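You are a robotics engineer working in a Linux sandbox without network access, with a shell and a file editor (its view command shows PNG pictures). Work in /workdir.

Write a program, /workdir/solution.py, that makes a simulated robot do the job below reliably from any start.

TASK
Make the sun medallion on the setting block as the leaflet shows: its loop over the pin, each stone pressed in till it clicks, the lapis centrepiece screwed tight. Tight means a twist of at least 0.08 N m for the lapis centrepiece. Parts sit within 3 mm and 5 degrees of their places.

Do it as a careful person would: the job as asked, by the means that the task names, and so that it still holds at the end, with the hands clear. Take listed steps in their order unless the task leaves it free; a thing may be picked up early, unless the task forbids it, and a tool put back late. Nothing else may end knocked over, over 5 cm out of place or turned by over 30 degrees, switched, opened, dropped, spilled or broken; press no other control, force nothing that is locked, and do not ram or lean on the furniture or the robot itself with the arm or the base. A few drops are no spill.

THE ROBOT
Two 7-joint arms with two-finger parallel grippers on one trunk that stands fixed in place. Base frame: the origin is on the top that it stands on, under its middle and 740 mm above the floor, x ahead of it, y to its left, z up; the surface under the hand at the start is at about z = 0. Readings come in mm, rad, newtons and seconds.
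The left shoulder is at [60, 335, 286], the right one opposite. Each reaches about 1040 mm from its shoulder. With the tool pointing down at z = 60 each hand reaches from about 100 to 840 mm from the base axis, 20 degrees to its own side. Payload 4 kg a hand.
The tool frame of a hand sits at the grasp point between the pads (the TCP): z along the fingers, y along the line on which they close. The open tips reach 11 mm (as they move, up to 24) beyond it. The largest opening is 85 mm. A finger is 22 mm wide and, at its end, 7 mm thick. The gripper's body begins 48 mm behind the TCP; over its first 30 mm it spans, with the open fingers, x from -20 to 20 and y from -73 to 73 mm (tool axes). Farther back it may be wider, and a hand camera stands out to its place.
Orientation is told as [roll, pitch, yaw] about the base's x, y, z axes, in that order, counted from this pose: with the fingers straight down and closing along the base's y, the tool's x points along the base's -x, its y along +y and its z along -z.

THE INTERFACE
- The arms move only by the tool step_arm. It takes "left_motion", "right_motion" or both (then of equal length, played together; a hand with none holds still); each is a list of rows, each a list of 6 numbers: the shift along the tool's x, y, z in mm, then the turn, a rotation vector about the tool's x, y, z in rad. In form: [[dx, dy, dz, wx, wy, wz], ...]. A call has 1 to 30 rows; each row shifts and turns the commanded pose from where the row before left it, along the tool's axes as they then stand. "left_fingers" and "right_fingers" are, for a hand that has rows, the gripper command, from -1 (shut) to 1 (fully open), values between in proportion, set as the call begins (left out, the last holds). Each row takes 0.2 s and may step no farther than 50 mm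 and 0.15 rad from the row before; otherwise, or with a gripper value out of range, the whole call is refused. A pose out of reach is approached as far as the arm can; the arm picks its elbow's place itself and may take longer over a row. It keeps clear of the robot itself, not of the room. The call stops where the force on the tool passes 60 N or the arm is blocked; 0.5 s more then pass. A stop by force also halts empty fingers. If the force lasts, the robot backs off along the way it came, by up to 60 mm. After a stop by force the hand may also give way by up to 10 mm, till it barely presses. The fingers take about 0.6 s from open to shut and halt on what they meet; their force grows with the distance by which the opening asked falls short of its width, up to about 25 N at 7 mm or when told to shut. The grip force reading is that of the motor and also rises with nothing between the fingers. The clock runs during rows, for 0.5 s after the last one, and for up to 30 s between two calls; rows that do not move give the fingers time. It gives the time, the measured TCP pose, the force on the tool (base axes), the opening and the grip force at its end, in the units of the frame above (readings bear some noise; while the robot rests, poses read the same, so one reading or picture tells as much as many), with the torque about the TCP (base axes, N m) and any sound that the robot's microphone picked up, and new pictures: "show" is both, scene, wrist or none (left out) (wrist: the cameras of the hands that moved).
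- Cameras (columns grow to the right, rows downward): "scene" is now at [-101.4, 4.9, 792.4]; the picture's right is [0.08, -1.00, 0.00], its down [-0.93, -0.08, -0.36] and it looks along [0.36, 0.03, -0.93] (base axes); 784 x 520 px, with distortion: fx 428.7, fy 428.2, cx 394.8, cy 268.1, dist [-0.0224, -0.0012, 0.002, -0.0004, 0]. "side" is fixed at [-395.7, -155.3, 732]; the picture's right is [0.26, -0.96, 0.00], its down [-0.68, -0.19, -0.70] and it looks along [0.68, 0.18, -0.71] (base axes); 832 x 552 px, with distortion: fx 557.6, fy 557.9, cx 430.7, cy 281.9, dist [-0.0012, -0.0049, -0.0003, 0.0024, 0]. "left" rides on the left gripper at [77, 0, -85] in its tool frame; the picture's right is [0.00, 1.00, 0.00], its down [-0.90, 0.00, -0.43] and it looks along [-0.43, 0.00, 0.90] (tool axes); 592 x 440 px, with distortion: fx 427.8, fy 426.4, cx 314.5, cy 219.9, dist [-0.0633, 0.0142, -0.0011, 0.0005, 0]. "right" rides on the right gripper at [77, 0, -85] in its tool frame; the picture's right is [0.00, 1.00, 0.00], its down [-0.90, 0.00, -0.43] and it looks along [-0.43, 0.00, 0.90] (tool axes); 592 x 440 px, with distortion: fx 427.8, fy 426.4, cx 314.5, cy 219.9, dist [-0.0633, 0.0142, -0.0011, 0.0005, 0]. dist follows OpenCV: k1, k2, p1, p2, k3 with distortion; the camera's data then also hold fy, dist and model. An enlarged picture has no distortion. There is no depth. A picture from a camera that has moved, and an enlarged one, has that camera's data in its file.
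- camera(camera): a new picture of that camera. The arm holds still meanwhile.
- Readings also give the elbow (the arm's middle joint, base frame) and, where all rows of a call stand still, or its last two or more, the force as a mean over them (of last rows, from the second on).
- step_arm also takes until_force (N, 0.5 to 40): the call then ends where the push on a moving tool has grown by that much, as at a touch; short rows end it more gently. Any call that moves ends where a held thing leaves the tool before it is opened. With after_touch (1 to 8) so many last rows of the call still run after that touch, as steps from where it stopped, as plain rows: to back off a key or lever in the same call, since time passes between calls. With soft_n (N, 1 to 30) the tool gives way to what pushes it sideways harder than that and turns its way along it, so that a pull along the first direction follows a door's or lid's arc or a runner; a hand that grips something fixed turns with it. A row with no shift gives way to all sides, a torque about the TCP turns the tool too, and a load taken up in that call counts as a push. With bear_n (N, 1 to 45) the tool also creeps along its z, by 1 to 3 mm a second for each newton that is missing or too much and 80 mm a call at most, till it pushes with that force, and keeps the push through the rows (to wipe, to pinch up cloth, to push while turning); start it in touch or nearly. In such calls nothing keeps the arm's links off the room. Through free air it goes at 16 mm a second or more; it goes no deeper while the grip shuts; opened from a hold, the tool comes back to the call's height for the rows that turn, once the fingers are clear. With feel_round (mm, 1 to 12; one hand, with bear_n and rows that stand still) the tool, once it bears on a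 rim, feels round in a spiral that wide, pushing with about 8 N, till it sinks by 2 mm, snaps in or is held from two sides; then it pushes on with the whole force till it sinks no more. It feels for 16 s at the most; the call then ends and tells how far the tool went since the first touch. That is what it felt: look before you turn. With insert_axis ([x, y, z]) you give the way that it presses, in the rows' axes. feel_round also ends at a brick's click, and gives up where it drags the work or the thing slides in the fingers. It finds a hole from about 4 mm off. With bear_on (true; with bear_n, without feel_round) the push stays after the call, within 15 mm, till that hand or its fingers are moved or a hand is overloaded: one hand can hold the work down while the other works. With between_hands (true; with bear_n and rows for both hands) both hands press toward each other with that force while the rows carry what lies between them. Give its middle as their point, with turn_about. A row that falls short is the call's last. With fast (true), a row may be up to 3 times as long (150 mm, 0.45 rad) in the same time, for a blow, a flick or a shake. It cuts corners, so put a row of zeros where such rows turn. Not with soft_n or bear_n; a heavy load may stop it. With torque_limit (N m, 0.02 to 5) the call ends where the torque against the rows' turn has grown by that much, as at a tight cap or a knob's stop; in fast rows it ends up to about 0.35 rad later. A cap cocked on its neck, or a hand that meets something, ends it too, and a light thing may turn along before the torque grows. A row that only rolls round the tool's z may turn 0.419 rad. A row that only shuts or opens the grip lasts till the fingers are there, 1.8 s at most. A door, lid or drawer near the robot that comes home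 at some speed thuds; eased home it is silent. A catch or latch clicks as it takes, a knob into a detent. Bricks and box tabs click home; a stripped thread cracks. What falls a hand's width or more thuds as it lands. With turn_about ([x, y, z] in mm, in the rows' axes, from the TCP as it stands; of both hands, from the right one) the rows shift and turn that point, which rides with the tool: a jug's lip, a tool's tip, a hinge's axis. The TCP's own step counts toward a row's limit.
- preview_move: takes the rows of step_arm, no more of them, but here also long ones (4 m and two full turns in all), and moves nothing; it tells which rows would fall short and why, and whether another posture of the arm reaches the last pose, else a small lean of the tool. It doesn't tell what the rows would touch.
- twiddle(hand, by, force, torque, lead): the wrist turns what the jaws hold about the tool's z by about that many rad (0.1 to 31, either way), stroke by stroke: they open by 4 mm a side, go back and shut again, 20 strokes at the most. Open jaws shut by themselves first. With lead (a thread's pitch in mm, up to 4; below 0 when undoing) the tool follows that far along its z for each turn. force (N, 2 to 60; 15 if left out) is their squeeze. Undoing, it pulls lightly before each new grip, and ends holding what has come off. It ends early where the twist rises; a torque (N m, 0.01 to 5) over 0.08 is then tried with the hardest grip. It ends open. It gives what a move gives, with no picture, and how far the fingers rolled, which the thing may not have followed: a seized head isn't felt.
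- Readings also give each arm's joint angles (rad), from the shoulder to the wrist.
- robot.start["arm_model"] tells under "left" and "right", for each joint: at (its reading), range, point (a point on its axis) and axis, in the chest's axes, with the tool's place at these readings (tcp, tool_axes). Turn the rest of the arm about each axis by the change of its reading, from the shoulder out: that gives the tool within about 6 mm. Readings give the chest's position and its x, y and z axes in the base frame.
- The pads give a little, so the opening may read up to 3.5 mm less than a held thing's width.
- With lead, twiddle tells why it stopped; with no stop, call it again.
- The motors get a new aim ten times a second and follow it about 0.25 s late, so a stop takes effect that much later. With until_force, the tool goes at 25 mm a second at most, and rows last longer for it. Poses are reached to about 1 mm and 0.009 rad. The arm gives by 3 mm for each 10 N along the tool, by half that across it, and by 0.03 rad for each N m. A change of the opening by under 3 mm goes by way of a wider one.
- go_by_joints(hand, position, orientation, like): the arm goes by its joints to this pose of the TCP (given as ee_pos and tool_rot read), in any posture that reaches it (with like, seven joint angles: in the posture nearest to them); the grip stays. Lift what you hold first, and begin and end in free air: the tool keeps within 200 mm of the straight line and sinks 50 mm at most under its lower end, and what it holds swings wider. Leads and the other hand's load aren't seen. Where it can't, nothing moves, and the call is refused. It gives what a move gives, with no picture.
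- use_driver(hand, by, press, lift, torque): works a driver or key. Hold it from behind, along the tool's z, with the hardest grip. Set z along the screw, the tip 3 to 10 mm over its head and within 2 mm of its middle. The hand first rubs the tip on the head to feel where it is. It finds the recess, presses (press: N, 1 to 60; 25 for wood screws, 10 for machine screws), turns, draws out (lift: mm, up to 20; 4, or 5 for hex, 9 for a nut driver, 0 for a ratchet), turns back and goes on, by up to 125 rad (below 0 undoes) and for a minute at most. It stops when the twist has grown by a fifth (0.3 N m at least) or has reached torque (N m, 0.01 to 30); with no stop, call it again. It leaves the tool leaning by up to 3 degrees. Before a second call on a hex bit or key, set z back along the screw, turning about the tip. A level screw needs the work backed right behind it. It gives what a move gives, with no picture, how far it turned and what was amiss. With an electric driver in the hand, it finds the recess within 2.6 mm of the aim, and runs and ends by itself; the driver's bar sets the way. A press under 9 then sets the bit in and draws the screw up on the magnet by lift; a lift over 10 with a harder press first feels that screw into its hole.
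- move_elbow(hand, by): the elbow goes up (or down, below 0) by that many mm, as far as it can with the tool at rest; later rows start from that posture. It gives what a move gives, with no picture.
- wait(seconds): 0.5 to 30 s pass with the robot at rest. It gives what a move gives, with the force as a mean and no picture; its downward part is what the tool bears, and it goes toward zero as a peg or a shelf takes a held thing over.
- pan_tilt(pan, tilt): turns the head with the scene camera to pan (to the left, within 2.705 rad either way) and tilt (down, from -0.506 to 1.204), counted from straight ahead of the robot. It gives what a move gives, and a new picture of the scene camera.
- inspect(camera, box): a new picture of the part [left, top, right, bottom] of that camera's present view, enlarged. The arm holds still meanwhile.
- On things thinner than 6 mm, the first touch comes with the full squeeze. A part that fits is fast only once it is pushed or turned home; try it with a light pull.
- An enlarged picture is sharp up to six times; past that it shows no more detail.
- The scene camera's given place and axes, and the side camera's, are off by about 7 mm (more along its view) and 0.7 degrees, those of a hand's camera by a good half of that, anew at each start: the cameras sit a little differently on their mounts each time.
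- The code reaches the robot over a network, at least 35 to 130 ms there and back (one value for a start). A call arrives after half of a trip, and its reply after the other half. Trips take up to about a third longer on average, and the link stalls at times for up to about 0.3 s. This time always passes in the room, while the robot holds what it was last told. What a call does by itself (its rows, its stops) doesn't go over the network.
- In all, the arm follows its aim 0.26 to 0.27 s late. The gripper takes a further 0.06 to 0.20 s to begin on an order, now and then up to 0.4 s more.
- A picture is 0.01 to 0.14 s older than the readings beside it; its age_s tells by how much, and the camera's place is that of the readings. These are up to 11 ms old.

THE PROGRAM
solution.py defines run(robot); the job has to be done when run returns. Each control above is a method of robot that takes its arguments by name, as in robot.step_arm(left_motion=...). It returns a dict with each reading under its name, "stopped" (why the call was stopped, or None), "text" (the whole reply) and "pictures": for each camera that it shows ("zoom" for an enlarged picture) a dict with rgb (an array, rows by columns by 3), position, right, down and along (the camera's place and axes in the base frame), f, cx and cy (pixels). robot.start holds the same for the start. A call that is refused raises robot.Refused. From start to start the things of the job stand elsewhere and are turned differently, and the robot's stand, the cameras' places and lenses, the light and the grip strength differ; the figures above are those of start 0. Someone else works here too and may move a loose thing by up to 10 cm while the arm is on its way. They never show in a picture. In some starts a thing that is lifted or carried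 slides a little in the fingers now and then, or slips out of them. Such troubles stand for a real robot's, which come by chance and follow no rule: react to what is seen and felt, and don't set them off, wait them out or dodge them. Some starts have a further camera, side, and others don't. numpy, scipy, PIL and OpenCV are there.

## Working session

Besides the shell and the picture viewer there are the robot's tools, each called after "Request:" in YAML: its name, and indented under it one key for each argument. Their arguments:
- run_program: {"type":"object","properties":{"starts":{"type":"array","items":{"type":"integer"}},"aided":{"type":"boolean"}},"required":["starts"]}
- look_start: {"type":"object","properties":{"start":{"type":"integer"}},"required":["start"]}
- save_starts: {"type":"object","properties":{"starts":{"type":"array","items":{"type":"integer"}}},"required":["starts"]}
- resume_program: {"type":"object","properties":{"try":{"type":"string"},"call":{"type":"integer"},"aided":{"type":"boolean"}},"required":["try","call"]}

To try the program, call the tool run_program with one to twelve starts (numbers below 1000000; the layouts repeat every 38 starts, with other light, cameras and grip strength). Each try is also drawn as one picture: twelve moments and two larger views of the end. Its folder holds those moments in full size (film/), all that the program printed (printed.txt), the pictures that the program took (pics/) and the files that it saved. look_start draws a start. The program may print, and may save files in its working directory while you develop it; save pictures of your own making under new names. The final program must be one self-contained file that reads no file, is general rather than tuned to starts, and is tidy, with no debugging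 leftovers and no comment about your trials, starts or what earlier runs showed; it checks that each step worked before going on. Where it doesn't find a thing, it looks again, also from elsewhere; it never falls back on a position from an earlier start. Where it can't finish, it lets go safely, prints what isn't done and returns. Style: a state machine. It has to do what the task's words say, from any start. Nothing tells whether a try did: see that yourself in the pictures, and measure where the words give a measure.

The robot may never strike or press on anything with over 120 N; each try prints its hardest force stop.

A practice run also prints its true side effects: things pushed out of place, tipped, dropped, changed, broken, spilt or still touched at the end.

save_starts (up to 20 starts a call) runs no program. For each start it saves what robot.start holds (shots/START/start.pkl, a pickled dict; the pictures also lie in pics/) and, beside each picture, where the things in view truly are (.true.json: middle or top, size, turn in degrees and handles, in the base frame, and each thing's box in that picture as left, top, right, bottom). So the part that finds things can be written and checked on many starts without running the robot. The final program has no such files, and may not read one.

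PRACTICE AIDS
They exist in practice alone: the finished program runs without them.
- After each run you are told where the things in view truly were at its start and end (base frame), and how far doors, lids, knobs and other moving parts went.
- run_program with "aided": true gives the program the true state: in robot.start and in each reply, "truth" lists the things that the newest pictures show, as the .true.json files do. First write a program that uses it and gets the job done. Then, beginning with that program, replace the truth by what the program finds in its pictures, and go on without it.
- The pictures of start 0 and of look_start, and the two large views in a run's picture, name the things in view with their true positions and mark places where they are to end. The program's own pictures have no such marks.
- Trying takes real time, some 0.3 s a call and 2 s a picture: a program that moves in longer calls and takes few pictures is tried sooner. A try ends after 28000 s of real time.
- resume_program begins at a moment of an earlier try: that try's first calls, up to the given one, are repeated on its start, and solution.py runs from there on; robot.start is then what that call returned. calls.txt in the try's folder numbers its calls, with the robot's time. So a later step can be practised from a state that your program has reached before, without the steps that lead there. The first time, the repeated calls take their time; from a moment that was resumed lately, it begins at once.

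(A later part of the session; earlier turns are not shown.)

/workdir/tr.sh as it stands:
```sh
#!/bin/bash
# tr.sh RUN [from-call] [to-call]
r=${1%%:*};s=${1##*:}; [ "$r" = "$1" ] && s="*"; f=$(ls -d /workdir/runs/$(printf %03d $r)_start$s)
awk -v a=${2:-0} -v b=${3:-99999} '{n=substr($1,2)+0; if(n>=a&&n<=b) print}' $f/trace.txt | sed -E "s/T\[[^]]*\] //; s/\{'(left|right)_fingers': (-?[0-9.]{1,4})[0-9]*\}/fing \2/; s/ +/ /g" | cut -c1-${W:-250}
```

Request:
run_program:
  starts: [114,117,118,120,122,126,131,134,135,139,143,149]

```text
start 114: the program ran to its end; ended at 910 s after 394 calls; force stops 0; side effects: none; picture: runs/044_start114/film.png
truly, at the start (base frame, mm): brass sun plate middle [306.0, 257.0, 10.0], turned -35.0 degrees; carnelian stone middle [164.0, 55.0, 7.0], turned 174.0 degrees; carnelian stone middle [139.0, -226.0, 7.0], turned 55.0 degrees; howlite stone middle [345.0, 89.0, 7.0], turned 174.0 degrees; turquoise stone middle [154.0, -279.0, 7.0], turned -158.0 degrees; turquoise stone middle [214.0, -47.0, 7.0], turned -6.0 degrees; amethyst stone middle [137.0, -68.0, 7.0], turned 160.0 degrees; amethyst stone middle [241.0, -76.0, 7.0], turned 67.0 degrees; lapis centrepiece middle [102.0, 171.0, 10.0], turned -88.0 degrees; leaflet middle [419.0, -133.0, 133.0], turned -134.0 degrees
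truly, at the end (base frame, mm): brass sun plate middle [283.0, 21.0, 56.0], turned -135.0 degrees; carnelian stone middle [317.0, 8.0, 56.0], turned 175.0 degrees; carnelian stone middle [297.0, -12.0, 56.0], turned 25.0 degrees; howlite stone middle [269.0, -12.0, 56.0], turned 142.0 degrees; howlite stone middle [317.0, 36.0, 56.0], turned -126.0 degrees; turquoise stone middle [222.0, -251.0, 7.0], turned -149.0 degrees; turquoise stone middle [297.0, 55.0, 56.0], turned -66.0 degrees; amethyst stone middle [137.0, -68.0, 7.0], turned 160.0 degrees; amethyst stone middle [241.0, -76.0, 7.0], turned 67.0 degrees; lapis centrepiece middle [102.0, 171.0, 10.0], turned -88.0 degrees
[179] Setback: the left arm was stopped: stopped (left hand): the held thing left the tool; the commanded pose is now the measured one
[198] Setback: there is no room to grip the turquoise
[203] Setback: there is no room to grip the turquoise
[284] Setback: there is no room to grip the turquoise
[295] Setback: there is no room to grip the turquoise
[394] Stopping: no turquoise was found
[394] Not done: turquoise, amethyst, amethyst, lapis
[394] calls 394 pics 110 sim 903.7 real 779 cpu 140

start 117: the program ran to its end; ended at 533 s after 235 calls; force stops 0; side effects: none; picture: runs/044_start117/film.png
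truly, at the start (base frame, mm): brass sun plate middle [447.0, 241.0, 10.0], turned 74.0 degrees; carnelian stone middle [32.0, -86.0, 7.0], turned 139.0 degrees; carnelian stone middle [266.0, -202.0, 7.0], turned -143.0 degrees; howlite stone middle [299.0, -127.0, 7.0], turned -73.0 degrees; howlite stone middle [150.0, -4.0, 7.0], turned -39.0 degrees; turquoise stone middle [173.0, -285.0, 7.0], turned -145.0 degrees; turquoise stone middle [257.0, 147.0, 7.0], turned 112.0 degrees; amethyst stone middle [182.0, -156.0, 7.0], turned 138.0 degrees; amethyst stone middle [46.0, -231.0, 7.0], turned 162.0 degrees; lapis centrepiece middle [385.0, 79.0, 10.0], turned 28.0 degrees; leaflet middle [538.0, -81.0, 133.0], turned -135.0 degrees
truly, at the end (base frame, mm): brass sun plate middle [320.0, -14.0, 56.0], turned -136.0 degrees; carnelian stone middle [333.0, -48.0, 56.0], turned 92.0 degrees; carnelian stone middle [353.0, -29.0, 56.0], turned -159.0 degrees; howlite stone middle [305.0, -47.0, 56.0], turned 176.0 degrees; howlite stone middle [354.0, -1.0, 56.0], turned 20.0 degrees; turquoise stone middle [286.0, -27.0, 56.0], turned -66.0 degrees; turquoise stone middle [334.0, 19.0, 56.0], turned 171.0 degrees; amethyst stone middle [306.0, 20.0, 56.0], turned 100.0 degrees; amethyst stone middle [286.0, 1.0, 56.0], turned 168.0 degrees; lapis centrepiece middle [320.0, -14.0, 69.0], turned -63.0 degrees
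[105] Setback: the left arm was stopped: stopped (left hand): the held thing left the tool; the commanded pose is now the measured one
[234] The medallion is finished.
[235] calls 235 pics 54 sim 532.6 real 489 cpu 22

start 118: the program ran to its end; ended at 514 s after 223 calls; force stops 0; side effects: none; picture: runs/044_start118/film.png
truly, at the start (base frame, mm): brass sun plate middle [266.0, 386.0, 10.0], turned -158.0 degrees; carnelian stone middle [214.0, -238.0, 7.0], turned -72.0 degrees; carnelian stone middle [92.0, 42.0, 7.0], turned 70.0 degrees; howlite stone middle [230.0, -22.0, 7.0], turned 111.0 degrees; howlite stone middle [350.0, -127.0, 7.0], turned 110.0 degrees; turquoise stone middle [195.0, -169.0, 7.0], turned 154.0 degrees; turquoise stone middle [243.0, -108.0, 7.0], turned -49.0 degrees; amethyst stone middle [262.0, -235.0, 7.0], turned -35.0 degrees; amethyst stone middle [175.0, -28.0, 7.0], turned -36.0 degrees; lapis centrepiece middle [221.0, 187.0, 10.0], turned -16.0 degrees; leaflet middle [490.0, 86.0, 133.0], turned -92.0 degrees
truly, at the end (base frame, mm): brass sun plate middle [285.0, 66.0, 56.0], turned -92.0 degrees; carnelian stone middle [318.0, 51.0, 56.0], turned -118.0 degrees; carnelian stone middle [319.0, 79.0, 56.0], turned 16.0 degrees; howlite stone middle [300.0, 99.0, 56.0], turned -176.0 degrees; howlite stone middle [298.0, 32.0, 56.0], turned 153.0 degrees; turquoise stone middle [270.0, 32.0, 56.0], turned 92.0 degrees; turquoise stone middle [272.0, 100.0, 56.0], turned -36.0 degrees; amethyst stone middle [251.0, 53.0, 56.0], turned 16.0 degrees; amethyst stone middle [252.0, 81.0, 56.0], turned 52.0 degrees; lapis centrepiece middle [285.0, 66.0, 69.0], turned 14.0 degrees
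[222] The medallion is finished.
[223] calls 223 pics 50 sim 513.8 real 483 cpu 22

start 120: the program ran to its end; ended at 486 s after 215 calls; force stops 0; side effects: none; picture: runs/044_start120/film.png
truly, at the start (base frame, mm): brass sun plate middle [255.0, 420.0, 10.0], turned -157.0 degrees; carnelian stone middle [212.0, -2.0, 7.0], turned 139.0 degrees; carnelian stone middle [141.0, 205.0, 7.0], turned -130.0 degrees; howlite stone middle [310.0, -84.0, 7.0], turned -46.0 degrees; howlite stone middle [192.0, 162.0, 7.0], turned -65.0 degrees; turquoise stone middle [80.0, -119.0, 7.0], turned -124.0 degrees; turquoise stone middle [81.0, -231.0, 7.0], turned -9.0 degrees; amethyst stone middle [301.0, -36.0, 7.0], turned 77.0 degrees; amethyst stone middle [306.0, 250.0, 7.0], turned 2.0 degrees; lapis centrepiece middle [123.0, 151.0, 10.0], turned -11.0 degrees; leaflet middle [486.0, 115.0, 133.0], turned -90.0 degrees
truly, at the end (base frame, mm): brass sun plate middle [286.0, 115.0, 56.0], turned -90.0 degrees; carnelian stone middle [319.0, 101.0, 56.0], turned 94.0 degrees; carnelian stone middle [319.0, 129.0, 56.0], turned 126.0 degrees; howlite stone middle [300.0, 149.0, 56.0], turned 29.0 degrees; howlite stone middle [300.0, 82.0, 56.0], turned -19.0 degrees; turquoise stone middle [272.0, 82.0, 56.0], turned 176.0 degrees; turquoise stone middle [272.0, 149.0, 56.0], turned -4.0 degrees; amethyst stone middle [252.0, 102.0, 56.0], turned 159.0 degrees; amethyst stone middle [252.0, 129.0, 56.0], turned -64.0 degrees; lapis centrepiece middle [286.0, 115.0, 69.0], turned -11.0 degrees
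[214] The medallion is finished.
[215] calls 215 pics 48 sim 486.2 real 459 cpu 21

start 122: the program ran to its end; ended at 515 s after 220 calls; force stops 0; side effects: none; picture: runs/044_start122/film.png
truly, at the start (base frame, mm): brass sun plate middle [269.0, 304.0, 10.0], turned 76.0 degrees; carnelian stone middle [144.0, 98.0, 7.0], turned 83.0 degrees; carnelian stone middle [279.0, -75.0, 7.0], turned -129.0 degrees; howlite stone middle [149.0, -6.0, 7.0], turned -1.0 degrees; howlite stone middle [213.0, 114.0, 7.0], turned 27.0 degrees; turquoise stone middle [285.0, 22.0, 7.0], turned 95.0 degrees; turquoise stone middle [219.0, -45.0, 7.0], turned 79.0 degrees; amethyst stone middle [239.0, 62.0, 7.0], turned 29.0 degrees; amethyst stone middle [336.0, 2.0, 7.0], turned 83.0 degrees; lapis centrepiece middle [278.0, 454.0, 10.0], turned -83.0 degrees; leaflet middle [478.0, 101.0, 133.0], turned -92.0 degrees
truly, at the end (base frame, mm): brass sun plate middle [286.0, 166.0, 56.0], turned -90.0 degrees; carnelian stone middle [319.0, 180.0, 56.0], turned 53.0 degrees; carnelian stone middle [319.0, 152.0, 56.0], turned -2.0 degrees; howlite stone middle [299.0, 200.0, 56.0], turned -83.0 degrees; howlite stone middle [299.0, 132.0, 56.0], turned 48.0 degrees; turquoise stone middle [272.0, 132.0, 56.0], turned 35.0 degrees; turquoise stone middle [272.0, 200.0, 56.0], turned 136.0 degrees; amethyst stone middle [252.0, 180.0, 56.0], turned -9.0 degrees; amethyst stone middle [252.0, 152.0, 56.0], turned 148.0 degrees; lapis centrepiece middle [286.0, 166.0, 69.0], turned -84.0 degrees
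[219] The medallion is finished.
[220] calls 220 pics 49 sim 514.8 real 482 cpu 23

start 126: the program ran to its end; ended at 1185 s after 508 calls; force stops 0; side effects: none; picture: runs/044_start126/film.png
truly, at the start (base frame, mm): brass sun plate middle [291.0, 327.0, 10.0], turned 59.0 degrees; carnelian stone middle [258.0, 166.0, 7.0], turned -108.0 degrees; carnelian stone middle [294.0, -85.0, 7.0], turned -52.0 degrees; howlite stone middle [126.0, -115.0, 7.0], turned 68.0 degrees; howlite stone middle [228.0, -103.0, 7.0], turned -95.0 degrees; turquoise stone middle [144.0, -49.0, 7.0], turned -95.0 degrees; turquoise stone middle [119.0, 60.0, 7.0], turned 74.0 degrees; amethyst stone middle [208.0, -171.0, 7.0], turned -135.0 degrees; amethyst stone middle [120.0, 181.0, 7.0], turned -34.0 degrees; lapis centrepiece middle [34.0, 196.0, 10.0], turned -61.0 degrees; leaflet middle [478.0, -36.0, 133.0], turned -86.0 degrees
truly, at the end (base frame, mm): brass sun plate middle [285.0, 66.0, 56.0], turned -90.0 degrees; carnelian stone middle [318.0, 79.0, 56.0], turned -91.0 degrees; carnelian stone middle [318.0, 51.0, 56.0], turned -19.0 degrees; howlite stone middle [299.0, 99.0, 56.0], turned -90.0 degrees; howlite stone middle [298.0, 32.0, 56.0], turned -62.0 degrees; turquoise stone middle [270.0, 32.0, 56.0], turned 89.0 degrees; turquoise stone middle [271.0, 99.0, 56.0], turned 103.0 degrees; amethyst stone middle [251.0, 52.0, 56.0], turned 145.0 degrees; amethyst stone middle [251.0, 80.0, 56.0], turned -34.0 degrees; lapis centrepiece middle [88.0, 290.0, 10.0], turned -61.0 degrees
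[59] Setback: the right arm was stopped: stopped (right hand): the held thing left the tool; the commanded pose is now the measured one
[134] Setback: the howlite left the fingers
[145] Setback: the howlite isn't where it was
[155] Setback: the left hand didn't get there: stopped in row 6 (left hand): the held thing left the tool; the commanded pose is now the measured one
[211] Setback: the left arm was stopped: stopped (left hand): the held thing left the tool; the commanded pose is now the measured one
[279] Setback: the lapis left the fingers
[508] Stopping: no lapis was found
[508] Not done: lapis
[508] calls 508 pics 138 sim 1180.5 real 904 cpu 188

start 131: the program ran to its end; ended at 571 s after 232 calls; force stops 0; side effects: none; picture: runs/044_start131/film.png
truly, at the start (base frame, mm): brass sun plate middle [217.0, 376.0, 10.0], turned 159.0 degrees; carnelian stone middle [188.0, -226.0, 7.0], turned -166.0 degrees; carnelian stone middle [131.0, -48.0, 7.0], turned 145.0 degrees; howlite stone middle [119.0, 59.0, 7.0], turned -54.0 degrees; howlite stone middle [206.0, -84.0, 7.0], turned -150.0 degrees; turquoise stone middle [288.0, -12.0, 7.0], turned 116.0 degrees; turquoise stone middle [18.0, -135.0, 7.0], turned 177.0 degrees; amethyst stone middle [307.0, -71.0, 7.0], turned 44.0 degrees; amethyst stone middle [172.0, 188.0, 7.0], turned 59.0 degrees; lapis centrepiece middle [73.0, 238.0, 10.0], turned -69.0 degrees; leaflet middle [434.0, 192.0, 133.0], turned -88.0 degrees
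truly, at the end (base frame, mm): brass sun plate middle [235.0, 115.0, 56.0], turned -91.0 degrees; carnelian stone middle [268.0, 101.0, 56.0], turned 176.0 degrees; carnelian stone middle [269.0, 129.0, 56.0], turned 54.0 degrees; howlite stone middle [250.0, 149.0, 56.0], turned 4.0 degrees; howlite stone middle [248.0, 81.0, 56.0], turned -101.0 degrees; turquoise stone middle [222.0, 149.0, 56.0], turned -125.0 degrees; turquoise stone middle [220.0, 82.0, 56.0], turned -124.0 degrees; amethyst stone middle [201.0, 102.0, 56.0], turned 96.0 degrees; amethyst stone middle [202.0, 130.0, 56.0], turned 6.0 degrees; lapis centrepiece middle [235.0, 115.0, 69.0], turned -175.0 degrees; leaflet middle [434.0, 192.0, 133.0], turned -88.0 degrees
[43] Setback: no hand can look from several sides
[85] Setback: the carnelian isn't where it was
[231] The medallion is finished.
[232] calls 232 pics 53 sim 571.4 real 514 cpu 40

start 134: the program ran to its end; ended at 556 s after 222 calls; force stops 0; side effects: none; picture: runs/044_start134/film.png
truly, at the start (base frame, mm): brass sun plate middle [265.0, 461.0, 10.0], turned 105.0 degrees; carnelian stone middle [334.0, -16.0, 7.0], turned 14.0 degrees; carnelian stone middle [240.0, -31.0, 7.0], turned -46.0 degrees; howlite stone middle [83.0, 57.0, 7.0], turned -9.0 degrees; howlite stone middle [269.0, 262.0, 7.0], turned -41.0 degrees; turquoise stone middle [182.0, 100.0, 7.0], turned 105.0 degrees; turquoise stone middle [302.0, 69.0, 7.0], turned -116.0 degrees; amethyst stone middle [226.0, -129.0, 7.0], turned -64.0 degrees; amethyst stone middle [145.0, -128.0, 7.0], turned -39.0 degrees; lapis centrepiece middle [137.0, 143.0, 10.0], turned -107.0 degrees; leaflet middle [474.0, 174.0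, 133.0], turned -89.0 degrees
truly, at the end (base frame, mm): brass sun plate middle [286.0, 165.0, 56.0], turned -89.0 degrees; carnelian stone middle [320.0, 152.0, 56.0], turned -16.0 degrees; carnelian stone middle [319.0, 179.0, 56.0], turned 29.0 degrees; howlite stone middle [300.0, 132.0, 56.0], turned 126.0 degrees; howlite stone middle [299.0, 199.0, 56.0], turned 5.0 degrees; turquoise stone middle [271.0, 199.0, 56.0], turned 135.0 degrees; turquoise stone middle [272.0, 131.0, 56.0], turned -70.0 degrees; amethyst stone middle [252.0, 151.0, 56.0], turned 47.0 degrees; amethyst stone middle [252.0, 179.0, 56.0], turned 128.0 degrees; lapis centrepiece middle [286.0, 165.0, 69.0], turned -106.0 degrees
[145] Setback: the left arm was stopped: stopped (left hand): the held thing left the tool; the commanded pose is now the measured one
[221] The medallion is finished.
[222] calls 222 pics 50 sim 556.4 real 478 cpu 22

start 135: the program ran to its end; ended at 544 s after 233 calls; force stops 0; side effects: none; picture: runs/044_start135/film.png
truly, at the start (base frame, mm): brass sun plate middle [104.0, 193.0, 10.0], turned 179.0 degrees; carnelian stone middle [139.0, -136.0, 7.0], turned -177.0 degrees; carnelian stone middle [216.0, -92.0, 7.0], turned 35.0 degrees; howlite stone middle [-75.0, -202.0, 7.0], turned -111.0 degrees; howlite stone middle [91.0, -43.0, 7.0], turned -138.0 degrees; turquoise stone middle [226.0, -137.0, 7.0], turned -61.0 degrees; turquoise stone middle [239.0, -293.0, 7.0], turned 73.0 degrees; amethyst stone middle [186.0, -212.0, 7.0], turned -22.0 degrees; amethyst stone middle [202.0, 115.0, 7.0], turned 32.0 degrees; lapis centrepiece middle [-65.0, 64.0, 10.0], turned 24.0 degrees; leaflet middle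 [380.0, 14.0, 133.0], turned -87.0 degrees
truly, at the end (base frame, mm): brass sun plate middle [185.0, 15.0, 56.0], turned -89.0 degrees; carnelian stone middle [219.0, 30.0, 56.0], turned 138.0 degrees; carnelian stone middle [219.0, 2.0, 56.0], turned -9.0 degrees; howlite stone middle [199.0, -18.0, 56.0], turned -65.0 degrees; howlite stone middle [199.0, 49.0, 56.0], turned -71.0 degrees; turquoise stone middle [171.0, 49.0, 56.0], turned -46.0 degrees; turquoise stone middle [171.0, -19.0, 56.0], turned 13.0 degrees; amethyst stone middle [151.0, 1.0, 56.0], turned -58.0 degrees; amethyst stone middle [151.0, 29.0, 56.0], turned 18.0 degrees; lapis centrepiece middle [185.0, 15.0, 69.0], turned 79.0 degrees
[232] The medallion is finished.
[233] calls 233 pics 48 sim 544.5 real 493 cpu 23

start 139: the program ran to its end; ended at 608 s after 247 calls; force stops 0; side effects: none; picture: runs/044_start139/film.png
truly, at the start (base frame, mm): brass sun plate middle [396.0, 228.0, 10.0], turned -24.0 degrees; carnelian stone middle [273.0, 69.0, 7.0], turned -64.0 degrees; carnelian stone middle [197.0, -78.0, 7.0], turned -105.0 degrees; howlite stone middle [288.0, -129.0, 7.0], turned -162.0 degrees; howlite stone middle [173.0, 20.0, 7.0], turned 3.0 degrees; turquoise stone middle [126.0, -291.0, 7.0], turned -105.0 degrees; turquoise stone middle [398.0, -42.0, 7.0], turned 140.0 degrees; amethyst stone middle [213.0, -162.0, 7.0], turned 41.0 degrees; amethyst stone middle [307.0, 142.0, 7.0], turned -28.0 degrees; lapis centrepiece middle [443.0, 59.0, 10.0], turned -108.0 degrees; leaflet middle [439.0, -181.0, 133.0], turned -134.0 degrees
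truly, at the end (base frame, mm): brass sun plate middle [318.0, -13.0, 56.0], turned -135.0 degrees; carnelian stone middle [352.0, -27.0, 56.0], turned -109.0 degrees; carnelian stone middle [332.0, -47.0, 56.0], turned -150.0 degrees; howlite stone middle [352.0, 1.0, 56.0], turned -87.0 degrees; howlite stone middle [304.0, -47.0, 56.0], turned 57.0 degrees; turquoise stone middle [285.0, -27.0, 56.0], turned 124.0 degrees; turquoise stone middle [332.0, 21.0, 56.0], turned 152.0 degrees; amethyst stone middle [284.0, 1.0, 56.0], turned 107.0 degrees; amethyst stone middle [304.0, 21.0, 56.0], turned -110.0 degrees; lapis centrepiece middle [318.0, -13.0, 69.0], turned -33.0 degrees
[117] Setback: the fingers met something on the way to the turquoise
[157] Setback: the left hand didn't get there: it fell short
[161] Setback: the left hand didn't get there: it fell short
[165] Setback: the left hand didn't get there: it fell short
[246] The medallion is finished.
[247] calls 247 pics 56 sim 608.0 real 531 cpu 40

start 143: the program ran to its end; ended at 465 s after 198 calls; force stops 0; side effects: none; picture: runs/044_start143/film.png
truly, at the start (base frame, mm): brass sun plate middle [380.0, 297.0, 10.0], turned -67.0 degrees; carnelian stone middle [176.0, -38.0, 7.0], turned -38.0 degrees; carnelian stone middle [258.0, 227.0, 7.0], turned -79.0 degrees; howlite stone middle [4.0, -139.0, 7.0], turned 29.0 degrees; howlite stone middle [169.0, 53.0, 7.0], turned -165.0 degrees; turquoise stone middle [186.0, -103.0, 7.0], turned -17.0 degrees; turquoise stone middle [238.0, -60.0, 7.0], turned 61.0 degrees; amethyst stone middle [156.0, -176.0, 7.0], turned -47.0 degrees; amethyst stone middle [276.0, 129.0, 7.0], turned 120.0 degrees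; lapis centrepiece middle [335.0, 137.0, 10.0], turned 103.0 degrees; leaflet middle [438.0, -109.0, 133.0], turned -135.0 degrees
truly, at the end (base frame, mm): brass sun plate middle [283.0, 21.0, 56.0], turned -134.0 degrees; carnelian stone middle [297.0, -12.0, 56.0], turned -82.0 degrees; carnelian stone middle [317.0, 8.0, 56.0], turned -138.0 degrees; howlite stone middle [269.0, -13.0, 56.0], turned 68.0 degrees; howlite stone middle [316.0, 36.0, 56.0], turned 99.0 degrees; turquoise stone middle [249.0, 7.0, 56.0], turned 103.0 degrees; turquoise stone middle [296.0, 55.0, 56.0], turned -13.0 degrees; amethyst stone middle [249.0, 35.0, 56.0], turned 21.0 degrees; amethyst stone middle [268.0, 55.0, 56.0], turned 38.0 degrees; lapis centrepiece middle [283.0, 21.0, 69.0], turned 179.0 degrees
[197] The medallion is finished.
[198] calls 198 pics 44 sim 464.9 real 408 cpu 18

start 149: the program ran to its end; ended at 520 s after 237 calls; force stops 0; side effects: none; picture: runs/044_start149/film.png
truly, at the start (base frame, mm): brass sun plate middle [252.0, 278.0, 10.0], turned -46.0 degrees; carnelian stone middle [-94.0, -126.0, 7.0], turned 92.0 degrees; carnelian stone middle [237.0, 30.0, 7.0], turned 0.0 degrees; howlite stone middle [-36.0, -189.0, 7.0], turned 115.0 degrees; howlite stone middle [139.0, -145.0, 7.0], turned -174.0 degrees; turquoise stone middle [299.0, 2.0, 7.0], turned 160.0 degrees; turquoise stone middle [88.0, -71.0, 7.0], turned 39.0 degrees; amethyst stone middle [129.0, -7.0, 7.0], turned 155.0 degrees; amethyst stone middle [20.0, -131.0, 7.0], turned -52.0 degrees; lapis centrepiece middle [390.0, 119.0, 10.0], turned -18.0 degrees; leaflet middle [354.0, -191.0, 133.0], turned -135.0 degrees
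truly, at the end (base frame, mm): brass sun plate middle [213.0, -49.0, 56.0], turned -135.0 degrees; carnelian stone middle [227.0, -83.0, 56.0], turned -1.0 degrees; carnelian stone middle [247.0, -63.0, 56.0], turned 13.0 degrees; howlite stone middle [199.0, -83.0, 56.0], turned 167.0 degrees; howlite stone middle [247.0, -35.0, 56.0], turned 147.0 degrees; turquoise stone middle [227.0, -16.0, 56.0], turned 114.0 degrees; turquoise stone middle [180.0, -63.0, 56.0], turned -20.0 degrees; amethyst stone middle [199.0, -16.0, 56.0], turned -146.0 degrees; amethyst stone middle [180.0, -35.0, 56.0], turned 0.0 degrees; lapis centrepiece middle [213.0, -49.0, 69.0], turned 73.0 degrees; leaflet middle [354.0, -191.0, 133.0], turned -135.0 degrees
[236] The medallion is finished.
[237] calls 237 pics 50 sim 519.5 real 474 cpu 26
```

```bash
cd /workdir && ls && wc -l dev/*.py && W=200 ./tr.sh 44:114 170 210 | grep -v "step_\|pic " | head -80
```

```text
dev
dev_bak1
dev_bak2
dev_bak3
e1.py
ed.py
howl.pkl
lg.py
lib0.py
mk.py
mont.py
onblock.pkl
pics
runs
shots
sol.py
solution.py
start0
t1.py
t10.py
t11.py
t12.py
t13.py
t14.py
t15.py
t16.py
t17.py
t18.py
t19.py
t2.py
t20.py
t21.py
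t22.py
t23.py
t24.py
t25.py
t26.py
t27.py
t28.py
t29.py
t3.py
t30.py
t31.py
t32.py
t33.py
t34.py
t35.py
t36.py
t37.py
t38.py
t39.py
t4.py
t40.py
t41.py
t42.py
t43.py
t44.py
t45.py
t46.py
t47.py
t48.py
t49.py
t5.py
t50.py
t51.py
t52.py
t53.py
t54.py
t55.py
t56.py
t57.py
t58.py
t59.py
t6.py
t60.py
t61.py
t62.py
t63.py
t7.py
t8.py
t9.py
tr.sh
v
x10.npy
x10b.npy
x10c.npy
x14.npy
    43 dev/base.py
    27 dev/e1.py
    17 dev/e10.py
    10 dev/e11.py
    20 dev/e2.py
    29 dev/e3.py
    26 dev/e4.py
    27 dev/e5.py
    21 dev/e6.py
    28 dev/e7.py
    23 dev/e8.py
    20 dev/e9.py
     7 dev/ex.py
    59 dev/hook.py
    49 dev/kin.py
   120 dev/p1_head.py
   271 dev/p2_vision.py
   350 dev/p3_fit.py
   124 dev/p4_body.py
   501 dev/p5_plan.py
   981 dev/p6_job.py
    70 dev/spy.py
    38 dev/x1.py
    19 dev/x2.py
    19 dev/x3.py
    24 dev/x4.py
    22 dev/x5.py
    18 dev/x6.py
  2963 total
[170] go_by l t367.6 p[171.1, -289.9, 108.4] r[0.003, -0.197, 2.485] F[0.3, 0.0, 0.7] g21.6/0.1 q7 -0.675 
[171] > find_gems ((turquoise [ 153.46 -278.22 0. ]))
[171] > choose_grip left [ 157.26 -281.13 30.4 ] [ 0. -11.46 142.5 ] gap 26.0
[171] == grasp ('turquoise', -112.5)
[173] > pose_gem ([ 153.24 -278.51 7.5 ] [0. 0. 1.] 1.098 turquoise)
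[176] == put_down ('turquoise', -112.5)
[177] go_by l t379.7 p[168.7, -289.6, 167.2] r[0.002, -0.197, 2.473] F[-0.5, 0.6, 0.3] g15.6/26.2 q7 -0.684 
[178] go_by l t381.7 p[134.3, -229.0, 137.8] r[0.009, -0.201, 2.466] F[0.3, -0.9, 0.1] g15.6/25.6 q7 -0.688 
[179] go_by l t384.0 p[205.6, -87.3, 292.7] r[0.018, -0.033, 2.121] F[-0.6, -0.5, 1.4] g0.0/21.2 q7 -0.188 stopped (left hand): the held thing left the tool; the commanded pose is now the measured one
[179] !! Setback: the left arm was stopped: stopped (left hand): the held thing left the tool; the commanded pose is now the measured one
[179] == recover ('turquoise', -112.5)
[181] == peer_at ('turquoise', -112.5) [ 169.18 -289.4 0. ]
[182] go_by r t397.1 p[5.9, -448.6, 440.4] r[-0.002, -0.002, 1.382] F[0.1, 0.1, 0.4] g22.5/0.0 q7 0.072 
[183] go_by r t397.9 p[5.8, -448.6, 440.4] r[-0.002, -0.002, 1.382] F[-0.6, -0.3, -0.5] g22.5/0.0 q7 0.072 
[184] go_by r t399.2 p[-29.1, -387.2, 470.6] r[0.0, -0.004, 1.223] F[0.0, 0.2, 0.6] g22.5/0.1 q7 0.073 
[185] go_by r t406.7 p[150.3, -237.0, 439.7] r[0.004, -0.001, -2.126] F[0.1, 0.1, 0.6] g22.5/0.2 q7 0.131 
[186] go_by r t408.9 p[186.2, -298.6, 439.5] r[0.0, 0.0, -2.679] F[0.2, -0.8, 0.0] g22.5/0.0 q7 0.117 
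[187] go_by l t411.1 p[192.3, -172.2, 206.7] r[0.064, 0.203, 1.834] F[-0.5, 0.3, 0.0] g0.0/20.4 q7 0.049 
[188] go_by l t413.3 p[169.4, -233.5, 148.7] r[-0.003, 0.447, 1.573] F[0.5, 1.3, 0.4] g0.0/21.2 q7 0.269 
[189] > find_gems ((turquoise [ 220.68 -251.77 0. ]))
[189] == approach ('turquoise', -112.5)
[189] > choose_grip None
[189] == peer_at ('turquoise', -112.5) [ 220.68 -251.77 0. ]
[190] go_by r t417.6 p[150.1, -236.9, 440.1] r[0.005, 0.0, -2.14] F[0.7, 0.4, -0.2] g22.5/0.0 q7 0.136 
[191] go_by r t422.8 p[-157.5, -227.0, 440.0] r[0.003, -0.002, -0.314] F[-0.2, -0.5, -0.6] g22.5/0.1 q7 0.143 
[192] go_by l t425.0 p[189.6, -227.5, 150.9] r[-0.169, 0.292, 1.044] F[-0.1, 0.9, -0.6] g0.0/21.3 q7 0.756 
[193] go_by l t427.3 p[208.6, -216.8, 158.4] r[-0.19, 0.119, 0.555] F[-0.6, -0.1, 0.2] g0.0/21.5 q7 1.285 
[194] go_by l t429.6 p[226.9, -201.7, 170.2] r[-0.11, 0.007, 0.064] F[-0.6, -0.1, -0.5] g0.0/21.1 q7 1.799 
[195] go_by l t431.9 p[243.1, -183.7, 188.4] r[0.0, 0.003, -0.438] F[0.9, 1.0, 0.6] g0.0/21.0 q7 2.337 
[196] go_by l t433.2 p[207.7, -244.3, 158.6] r[0.003, -0.002, -0.52] F[0.5, 0.5, 0.4] g0.0/21.1 q7 2.342 
[197] > find_gems ((turquoise [ 221.33 -251.63 0. ]))
[198] > pose_gem ([ 222.64 -251.12 7.5 ] [0. 0. 1.] 0.924 turquoise)
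[198] > choose_grip None
[198] !! Setback: there is no room to grip the turquoise
[198] == recover ('turquoise', -112.5)
[198] == peer_at ('turquoise', -112.5) [ 211.68 -247.05 0. ]
[199] go_by l t436.6 p[198.7, -240.1, 159.1] r[0.002, -0.004, -0.52] F[0.4, 0.0, 0.1] g0.0/20.9 q7 2.328 
[200] > find_gems ((turquoise [ 221.36 -252. 0. ]))
[200] == approach ('turquoise', -112.5)
[200] > choose_grip None
[200] == peer_at ('turquoise', -112.5) [ 221.36 -252. 0. ]
[201] go_by l t438.9 p[208.7, -244.3, 158.0] r[0.002, -0.002, -0.52] F[-0.2, -0.7, 0.3] g0.0/20.6 q7 2.342 
[202] > find_gems ((turquoise [ 221.44 -251.83 0. ]))
[203] > pose_gem ([ 222.75 -251.25 7.5 ] [0. 0. 1.] 0.895 turquoise)
[203] > choose_grip None
[203] !! Setback: there is no room to grip the turquoise
[203] == recover ('turquoise', -112.5)
[203] == peer_at ('turquoise', -112.5) [ 211.68 -247.05 0. ]
[204] go_by l t442.0 p[198.4, -239.7, 158.5] r[0.002, -0.004, -0.52] F[0.2, 0.1, -0.4] g0.0/20.9 q7 2.325 
[205] > find_gems ((turquoise [ 221.4 -251.86 0. ]))
[205] == peer_at ('turquoise', -112.5) [ 254.03 -289.56 0. ]
[206] go_by l t443.8 p[163.4, -178.5, 188.2] r[-0.002, -0.007, -0.56] F[0.0, 0.2, 0.4] g0.0/20.9 q7 2.293 
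[207] go_by l t445.9 p[182.8, -248.2, 136.6] r[-0.004, -0.45, -0.524] F[-0.4, 0.5, 0.4] g0.0/21.0 q7 1.901 
[208] > find_gems ((turquoise [ 220.37 -251.96 0. ]))
[208] == peer_at ('turquoise', -112.5) [ 141.1 -176.21 0. ]
[209] go_by l t458.8 p[128.1, -168.5, 159.1] r[0.002, 0.0, -0.524] F[0.0, -0.7, 0.0] g0.0/21.0 q7 2.199 
[210] > find_gems ((amethyst [241.44 -76.63 0. ]) (amethyst [137.53 -68.36 0. ]))
[210] == look_from_head ('turquoise', -112.5) True
```

```bash
cd /workdir && cat dev/p1_head.py dev/p4_body.py
```

```text
"""Assembles the sun medallion: plate on the setting block, eight stones, lapis centrepiece.

Lengths are in mm and angles in rad, in the robot's base frame unless said otherwise.
"""
from functools import cached_property, partial

import cv2
import numpy as np
from scipy.ndimage import binary_fill_holes, map_coordinates
from scipy.optimize import least_squares
from scipy.sparse.csgraph import dijkstra
from scipy.spatial.transform import Rotation

# ---------------------------------------------------------------------------- the parts

BLOCK_TOP, BLOCK_RADIUS, BLOCK_UNDERSIDE = 46.0, 71.1, 28.0
PEDESTAL_RADIUS, FOOT_HALF, FOOT_TOP = 53.0, 60.0, 7.5
PIN_TOP = BLOCK_TOP + 8.4
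PINS = ((62.0, 0.0), (52.5, np.radians(101.25)), (52.5, np.radians(-101.25)))  # radius, bearing; loop pin first

PLATE_RADIUS, PLATE_REACH, PLATE_EDGE = 49.5, 69.5, 2.6
LONG_RAY, SHORT_RAY = (68.45, 5.6, 0.5), (61.45, 5.7, 0.5)  # tip radius, half widths at r = 47 and at the tip
LOOP_AT, LOOP_OUTER, LOOP_INNER = 62.0, 7.3, 4.1
SEAT_CIRCLE, SEAT_FLOOR, SEAT_RIM = 36.4, 3.0, 7.3
HUB_TOP, STUD_TOP, THREAD_START = 13.0, 20.0, 18.5

# A gem's profile as (radius, height); the fourth point is where its colour begins above the metal base.
STONE_PROFILE = np.array([(7.3, 0), (8, 1), (8, 4.6), (7.75, 4.6),
                          (7.75, 11.2), (7.2, 12.6), (5.9, 13.6), (3.5, 14.6), (0, 15)])
LAPIS_PROFILE = np.array([(13.6, 0), (13.9, 1), (13.9, 9.6), (13, 9.6),
                          (13, 14), (12, 16.2), (9.8, 17.9), (5.8, 19.4), (0, 20)])
LAPIS_HOLE = 4.0     # radius of the mouth of its thread

TIGHT_TORQUE = 0.15  # N m; at least 0.08 is asked for

# The leaflet's steps in their order: the stone, and its seat's bearing from the loop in degrees.
SEATS = (("carnelian", 22.5), ("carnelian", -22.5), ("howlite", 67.5), ("howlite", -67.5),
         ("turquoise", 112.5), ("turquoise", -112.5), ("amethyst", 157.5), ("amethyst", -157.5))

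# Direction of each gem's tint against grey, as the angle of (log red/green, log blue/green) in degrees.
HUES = {"carnelian": -12, "amethyst": 58, "lapis": 106, "turquoise": 179}
BRASS_HUE = -75

LEAFLET_HALF, LEAFLET_RUN, LEAFLET_TOP, LEAFLET_DEPTH = 210.0, 134.0, 265.0, 193.0
LEAFLET_LIP = 7.0   # how far the card's foot stands out before its bright face

# The bench to which the block is screwed, in the block's axes (x toward the loop pin). A wall runs behind it,
# shelves stand at its left end and another bench, with things on it, at its right.
BENCH_FRONT, BENCH_BACK, BENCH_HALF = -485.0, 312.0, 600.0
SHELVES_FRONT, NEIGHBOUR_TOP = -170.0, 300.0

# ---------------------------------------------------------------------------- the robot

TOOL_DOWN = np.diag([-1.0, 1.0, -1.0])
UP = np.array([0.0, 0.0, 1.0])
FULL_GAP = 85.0
CAMERA_AT = np.array([77.0, 0.0, -85.0])  # a hand's camera in its tool frame, and its right, down and along
CAMERA_AXES = np.array([[0.0, 1.0, 0.0], [-0.902, 0.0, -0.432], [-0.432, 0.0, 0.902]]).T


# ---------------------------------------------------------------------------- geometry

def turn(angle):
    """Rotation about the vertical."""
    c, s = np.cos(angle), np.sin(angle)
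    return np.array([[c, -s, 0.0], [s, c, 0.0], [0.0, 0.0, 1.0]])


def rotation(vector):
    return Rotation.from_rotvec(vector).as_matrix()


def slant_to(axis):
    """The shortest rotation that takes the vertical to this axis."""
    return rotation(unit(np.cross(UP, axis)) * np.arccos(np.clip(axis[2], -1, 1)))


def wrap(angle):
    return (angle + np.pi) % (2 * np.pi) - np.pi


def radial(angle):
    """Level unit vectors at the given bearings."""
    angle = np.asarray(angle, float)
    return np.stack([np.cos(angle), np.sin(angle), np.zeros_like(angle)], -1)


def unit(vector):
    return vector / (np.linalg.norm(vector) + 1e-12)


def at_height(point, z):
    return np.array([point[0], point[1], z], float)


def level_distance(a, b):
    return np.linalg.norm((np.asarray(a)[..., :2] - np.asarray(b)[..., :2]), axis=-1)


def tool_axes(yaw, lean=0.0):
    """Axes of a tool that points down, turned by yaw and leant about the line on which it closes."""
    return turn(yaw) @ rotation([0.0, lean, 0.0]) @ TOOL_DOWN


def tip_reach(gap):
    """How far the fingertips stand beyond the TCP at this opening."""
    return float(np.interp(gap, [0, 17, 29, 51, 70, 85], [23.7, 24.1, 23.6, 20.8, 16.2, 10.8]))


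def grid(spans, step, ways):
    """Shifts along these directions, by up to the spans."""
    marks = [np.arange(-(span // step), span // step + 1) * step for span in spans]
    return np.stack(np.meshgrid(*marks), -1).reshape(-1, len(spans)) @ ways


def chain(start, end, radius, count):
    """Balls (x, y, z, radius) along a line."""
    return np.c_[np.linspace(start, end, count), np.full(count, float(radius))]


# ---------------------------------------------------------------------------- the robot's body

class Arm:
    """Kinematics of one arm, on batches of joint angles."""

    UPPER, FORE, WRIST, SIDESTEP = 420.8, 314.4, 309.5, 24.6

    def __init__(self, start, name):
        model, chest = start["arm_model"][name], np.array(start["chest position"])
        self.side = 1 if name == "left" else -1
        self.at = np.array(model["at"])
        self.low, self.high = np.array(model["range"]).T
        self.points = np.array(model["point"]) + chest
        self.lines = np.array(model["axis"]) / np.linalg.norm(model["axis"], axis=1)[:, None]
        self.tcp = np.array(model["tcp"]) + chest
        self.axes = Rotation.from_matrix(np.array(model["tool_axes"]).T).as_matrix()
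        self.shoulder = at_height(self.points[0], self.points[1, 2])

    def forward(self, joints):
        """TCP, tool axes, and each joint's point and axis."""
        joints = np.atleast_2d(joints)
        turned, moved, points, lines = np.tile(np.eye(3), (len(joints), 1, 1)), np.zeros((len(joints), 3)), [], []
        for point, line, angle in zip(self.points, self.lines, (joints - self.at).T):
            points.append(turned @ point + moved)
            lines.append(turned @ line)
            cross = np.cross(np.eye(3), line)
            angle = angle[:, None, None]
            turned = turned @ (np.eye(3) + np.sin(angle) * cross + (1 - np.cos(angle)) * (cross @ cross))
            moved = points[-1] - turned @ point
        return turned @ self.tcp + moved, turned @ self.axes, np.stack(points, 1), np.stack(lines, 1)

    def follow(self, joints, places, axes):
        """The postures nearest to these that reach the poses, and whether they do."""
        joints = np.array(joints, float, ndmin=2)
        for _ in range(10):
            tcp, now, points, lines = self.forward(joints)
            error = np.c_[(places - tcp) / 300, Rotation.from_matrix(axes @ now.transpose(0, 2, 1)).as_rotvec()]
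            if np.abs(error).max() < 5e-4:
                break
            rates = np.concatenate([np.cross(lines, tcp[:, None] - points) / 300, lines], 2)
            step = (rates @ np.linalg.solve(rates.transpose(0, 2, 1) @ rates + 1e-3 * np.eye(6), error[..., None]))[..., 0]
            joints += step * np.minimum(1, 0.4 / (np.abs(step).max(1, keepdims=True) + 1e-9))
        return joints, np.linalg.norm(error, axis=1) < 5e-3

    def reach(self, places, axes):
        """Postures for these poses with the elbow up, over the line from the shoulder to the wrist."""
        places, axes = np.atleast_2d(places), np.reshape(axes, (-1, 3, 3))
        wrist = places - self.WRIST * axes[:, :, 2] - self.shoulder
        out, span = np.hypot(wrist[:, 0], wrist[:, 1]) + 1e-6, np.clip(np.linalg.norm(wrist, axis=1), 200, 730)
        heading = np.arctan2(wrist[:, 1], wrist[:, 0]) - self.side * np.arcsin(np.minimum(self.SIDESTEP / out, 1))
        upper, fore = self.UPPER, self.FORE
        joints = np.zeros((len(places), 7))
        joints[:, 0] = -self.side * heading
        joints[:, 1] = np.arctan2(out, wrist[:, 2]) - np.arccos((upper ** 2 + span ** 2 - fore ** 2) / (2 * upper * span))
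        joints[:, 3] = np.arccos((span ** 2 - upper ** 2 - fore ** 2) / (2 * upper * fore))
        pitch = np.arctan2((axes[:, :, 2] * radial(heading)).sum(1), axes[:, 2, 2]) % (2 * np.pi)
        joints[:, 5] = pitch - joints[:, 1] - joints[:, 3]
        _, now, _, lines = self.forward(joints)
        joints[:, 6] = np.arctan2((np.cross(now[:, :, 0], axes[:, :, 0]) * lines[:, 6]).sum(1),
                                  (now[:, :, 0] * axes[:, :, 0]).sum(1))
        joints, reached = self.follow(joints, places, axes)
        joints[:, 6] = wrap(joints[:, 6])
        return joints, reached

    def slack(self, joints):
        """How far each posture stays from the nearest joint limit."""
        return np.minimum(joints - self.low, self.high - joints).min(-1)

    def link_balls(self, points):
        """Balls that cover the upper arm, forearm and wrist, for each posture's joint points."""
        balls = [(points[:, 1] + (points[:, 3] - points[:, 1]) * s, 58) for s in np.linspace(0.2, 0.8, 5)]
        balls += [(points[:, 3], 70)]
        balls += [(points[:, 3] + (points[:, 5] - points[:, 3]) * s, 46) for s in np.linspace(0.2, 0.85, 5)]
        balls += [(points[:, 5], 56)]
        return np.stack([np.c_[place, np.full(len(place), radius)] for place, radius in balls], 1)

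    def column_balls(self):
        return np.r_[chain(at_height(self.shoulder, 15), at_height(self.shoulder, 240), 52, 8), [[*self.shoulder, 72]]]


def hand_balls(gap):
    """Balls that cover the hand in its tool frame; the fingertips come first."""
    tip, half = tip_reach(gap), gap / 2
    balls = [(x, s * (half + 3.5), tip - z, 4.5) for z in (4.5, 13) for s in (-1, 1) for x in (-7, 0, 7)]
    balls += [(x, s * (half + 8), tip - 26, 9) for s in (-1, 1) for x in (-4, 4)]
    balls += [(x, s * (half + 12), tip - 43, 13) for s in (-1, 1) for x in (-4, 4)]
    balls += [(x, s * (32 + 0.27 * gap), z, 18) for s in (-1, 1) for x in (-4, 4) for z in (-42, -66)]
    balls += [(0, s * 20, -72, 24) for s in (-1, 1)]
    balls += [(0, 0, z, 41) for z in (-105, -135, -170, -205, -240, -270)]
    balls += [(81, 0, -95, 22), (62, 0, -120, 18)] + [(55, y, -150, 21) for y in (-30, 0, 30)]
    return np.array(balls, float)


def finger_hulls(gap, margin):
    """Convex bodies round the fingers, in the tool frame, as far as the hand's camera sees them."""
    tip, half = tip_reach(gap), gap / 2
    hulls = []
    for s in (-1, 1):
        pad = [(x * (11 + margin), s * y, z) for x in (-1, 1) for y, z in
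               ((half - margin, tip + margin), (half + 8 + margin, tip + margin), (half + 16 + margin, tip - 8),
                (half - margin, tip - 45), (half + 20 + margin, tip - 45))]
        link = [(x * (18 + margin), s * y, z) for x in (-1, 1) for y, z in
                ((half - margin, tip - 36), (half + 28 + margin, tip - 30), (10, -60), (78, -60))]
        hulls += [np.array(pad, float), np.array(link, float)]
    return hulls


MAST_BALLS = np.r_[[(*radial(a)[:2] * 28, 20, 24) for a in np.arange(8) * np.pi / 4], [(0, 0, 65, 34)],
                   [(x, y, 106, 16) for x in (-98, -78, -55, -30, 30, 55) for y in (-13, 13)],
                   chain([0, 0, 115], [-160, 0, 740], 18, 30), [(-150, 0, 790, 85)]]


def placed(balls, places, axes):
    """Balls of a tool frame in the base frame, for each pose."""
    centres = places[:, None] + balls[:, :3] @ axes.transpose(0, 2, 1)
    return np.concatenate([centres, np.broadcast_to(balls[:, 3:], (*centres.shape[:2], 1))], 2)


def arm_balls(arm, joints, gap):
    """Balls that cover a whole arm in one posture."""
    tcp, axes, points, _ = arm.forward(joints)
    return np.r_[arm.column_balls(), arm.link_balls(points)[0], placed(hand_balls(gap), tcp, axes)[0]]
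```

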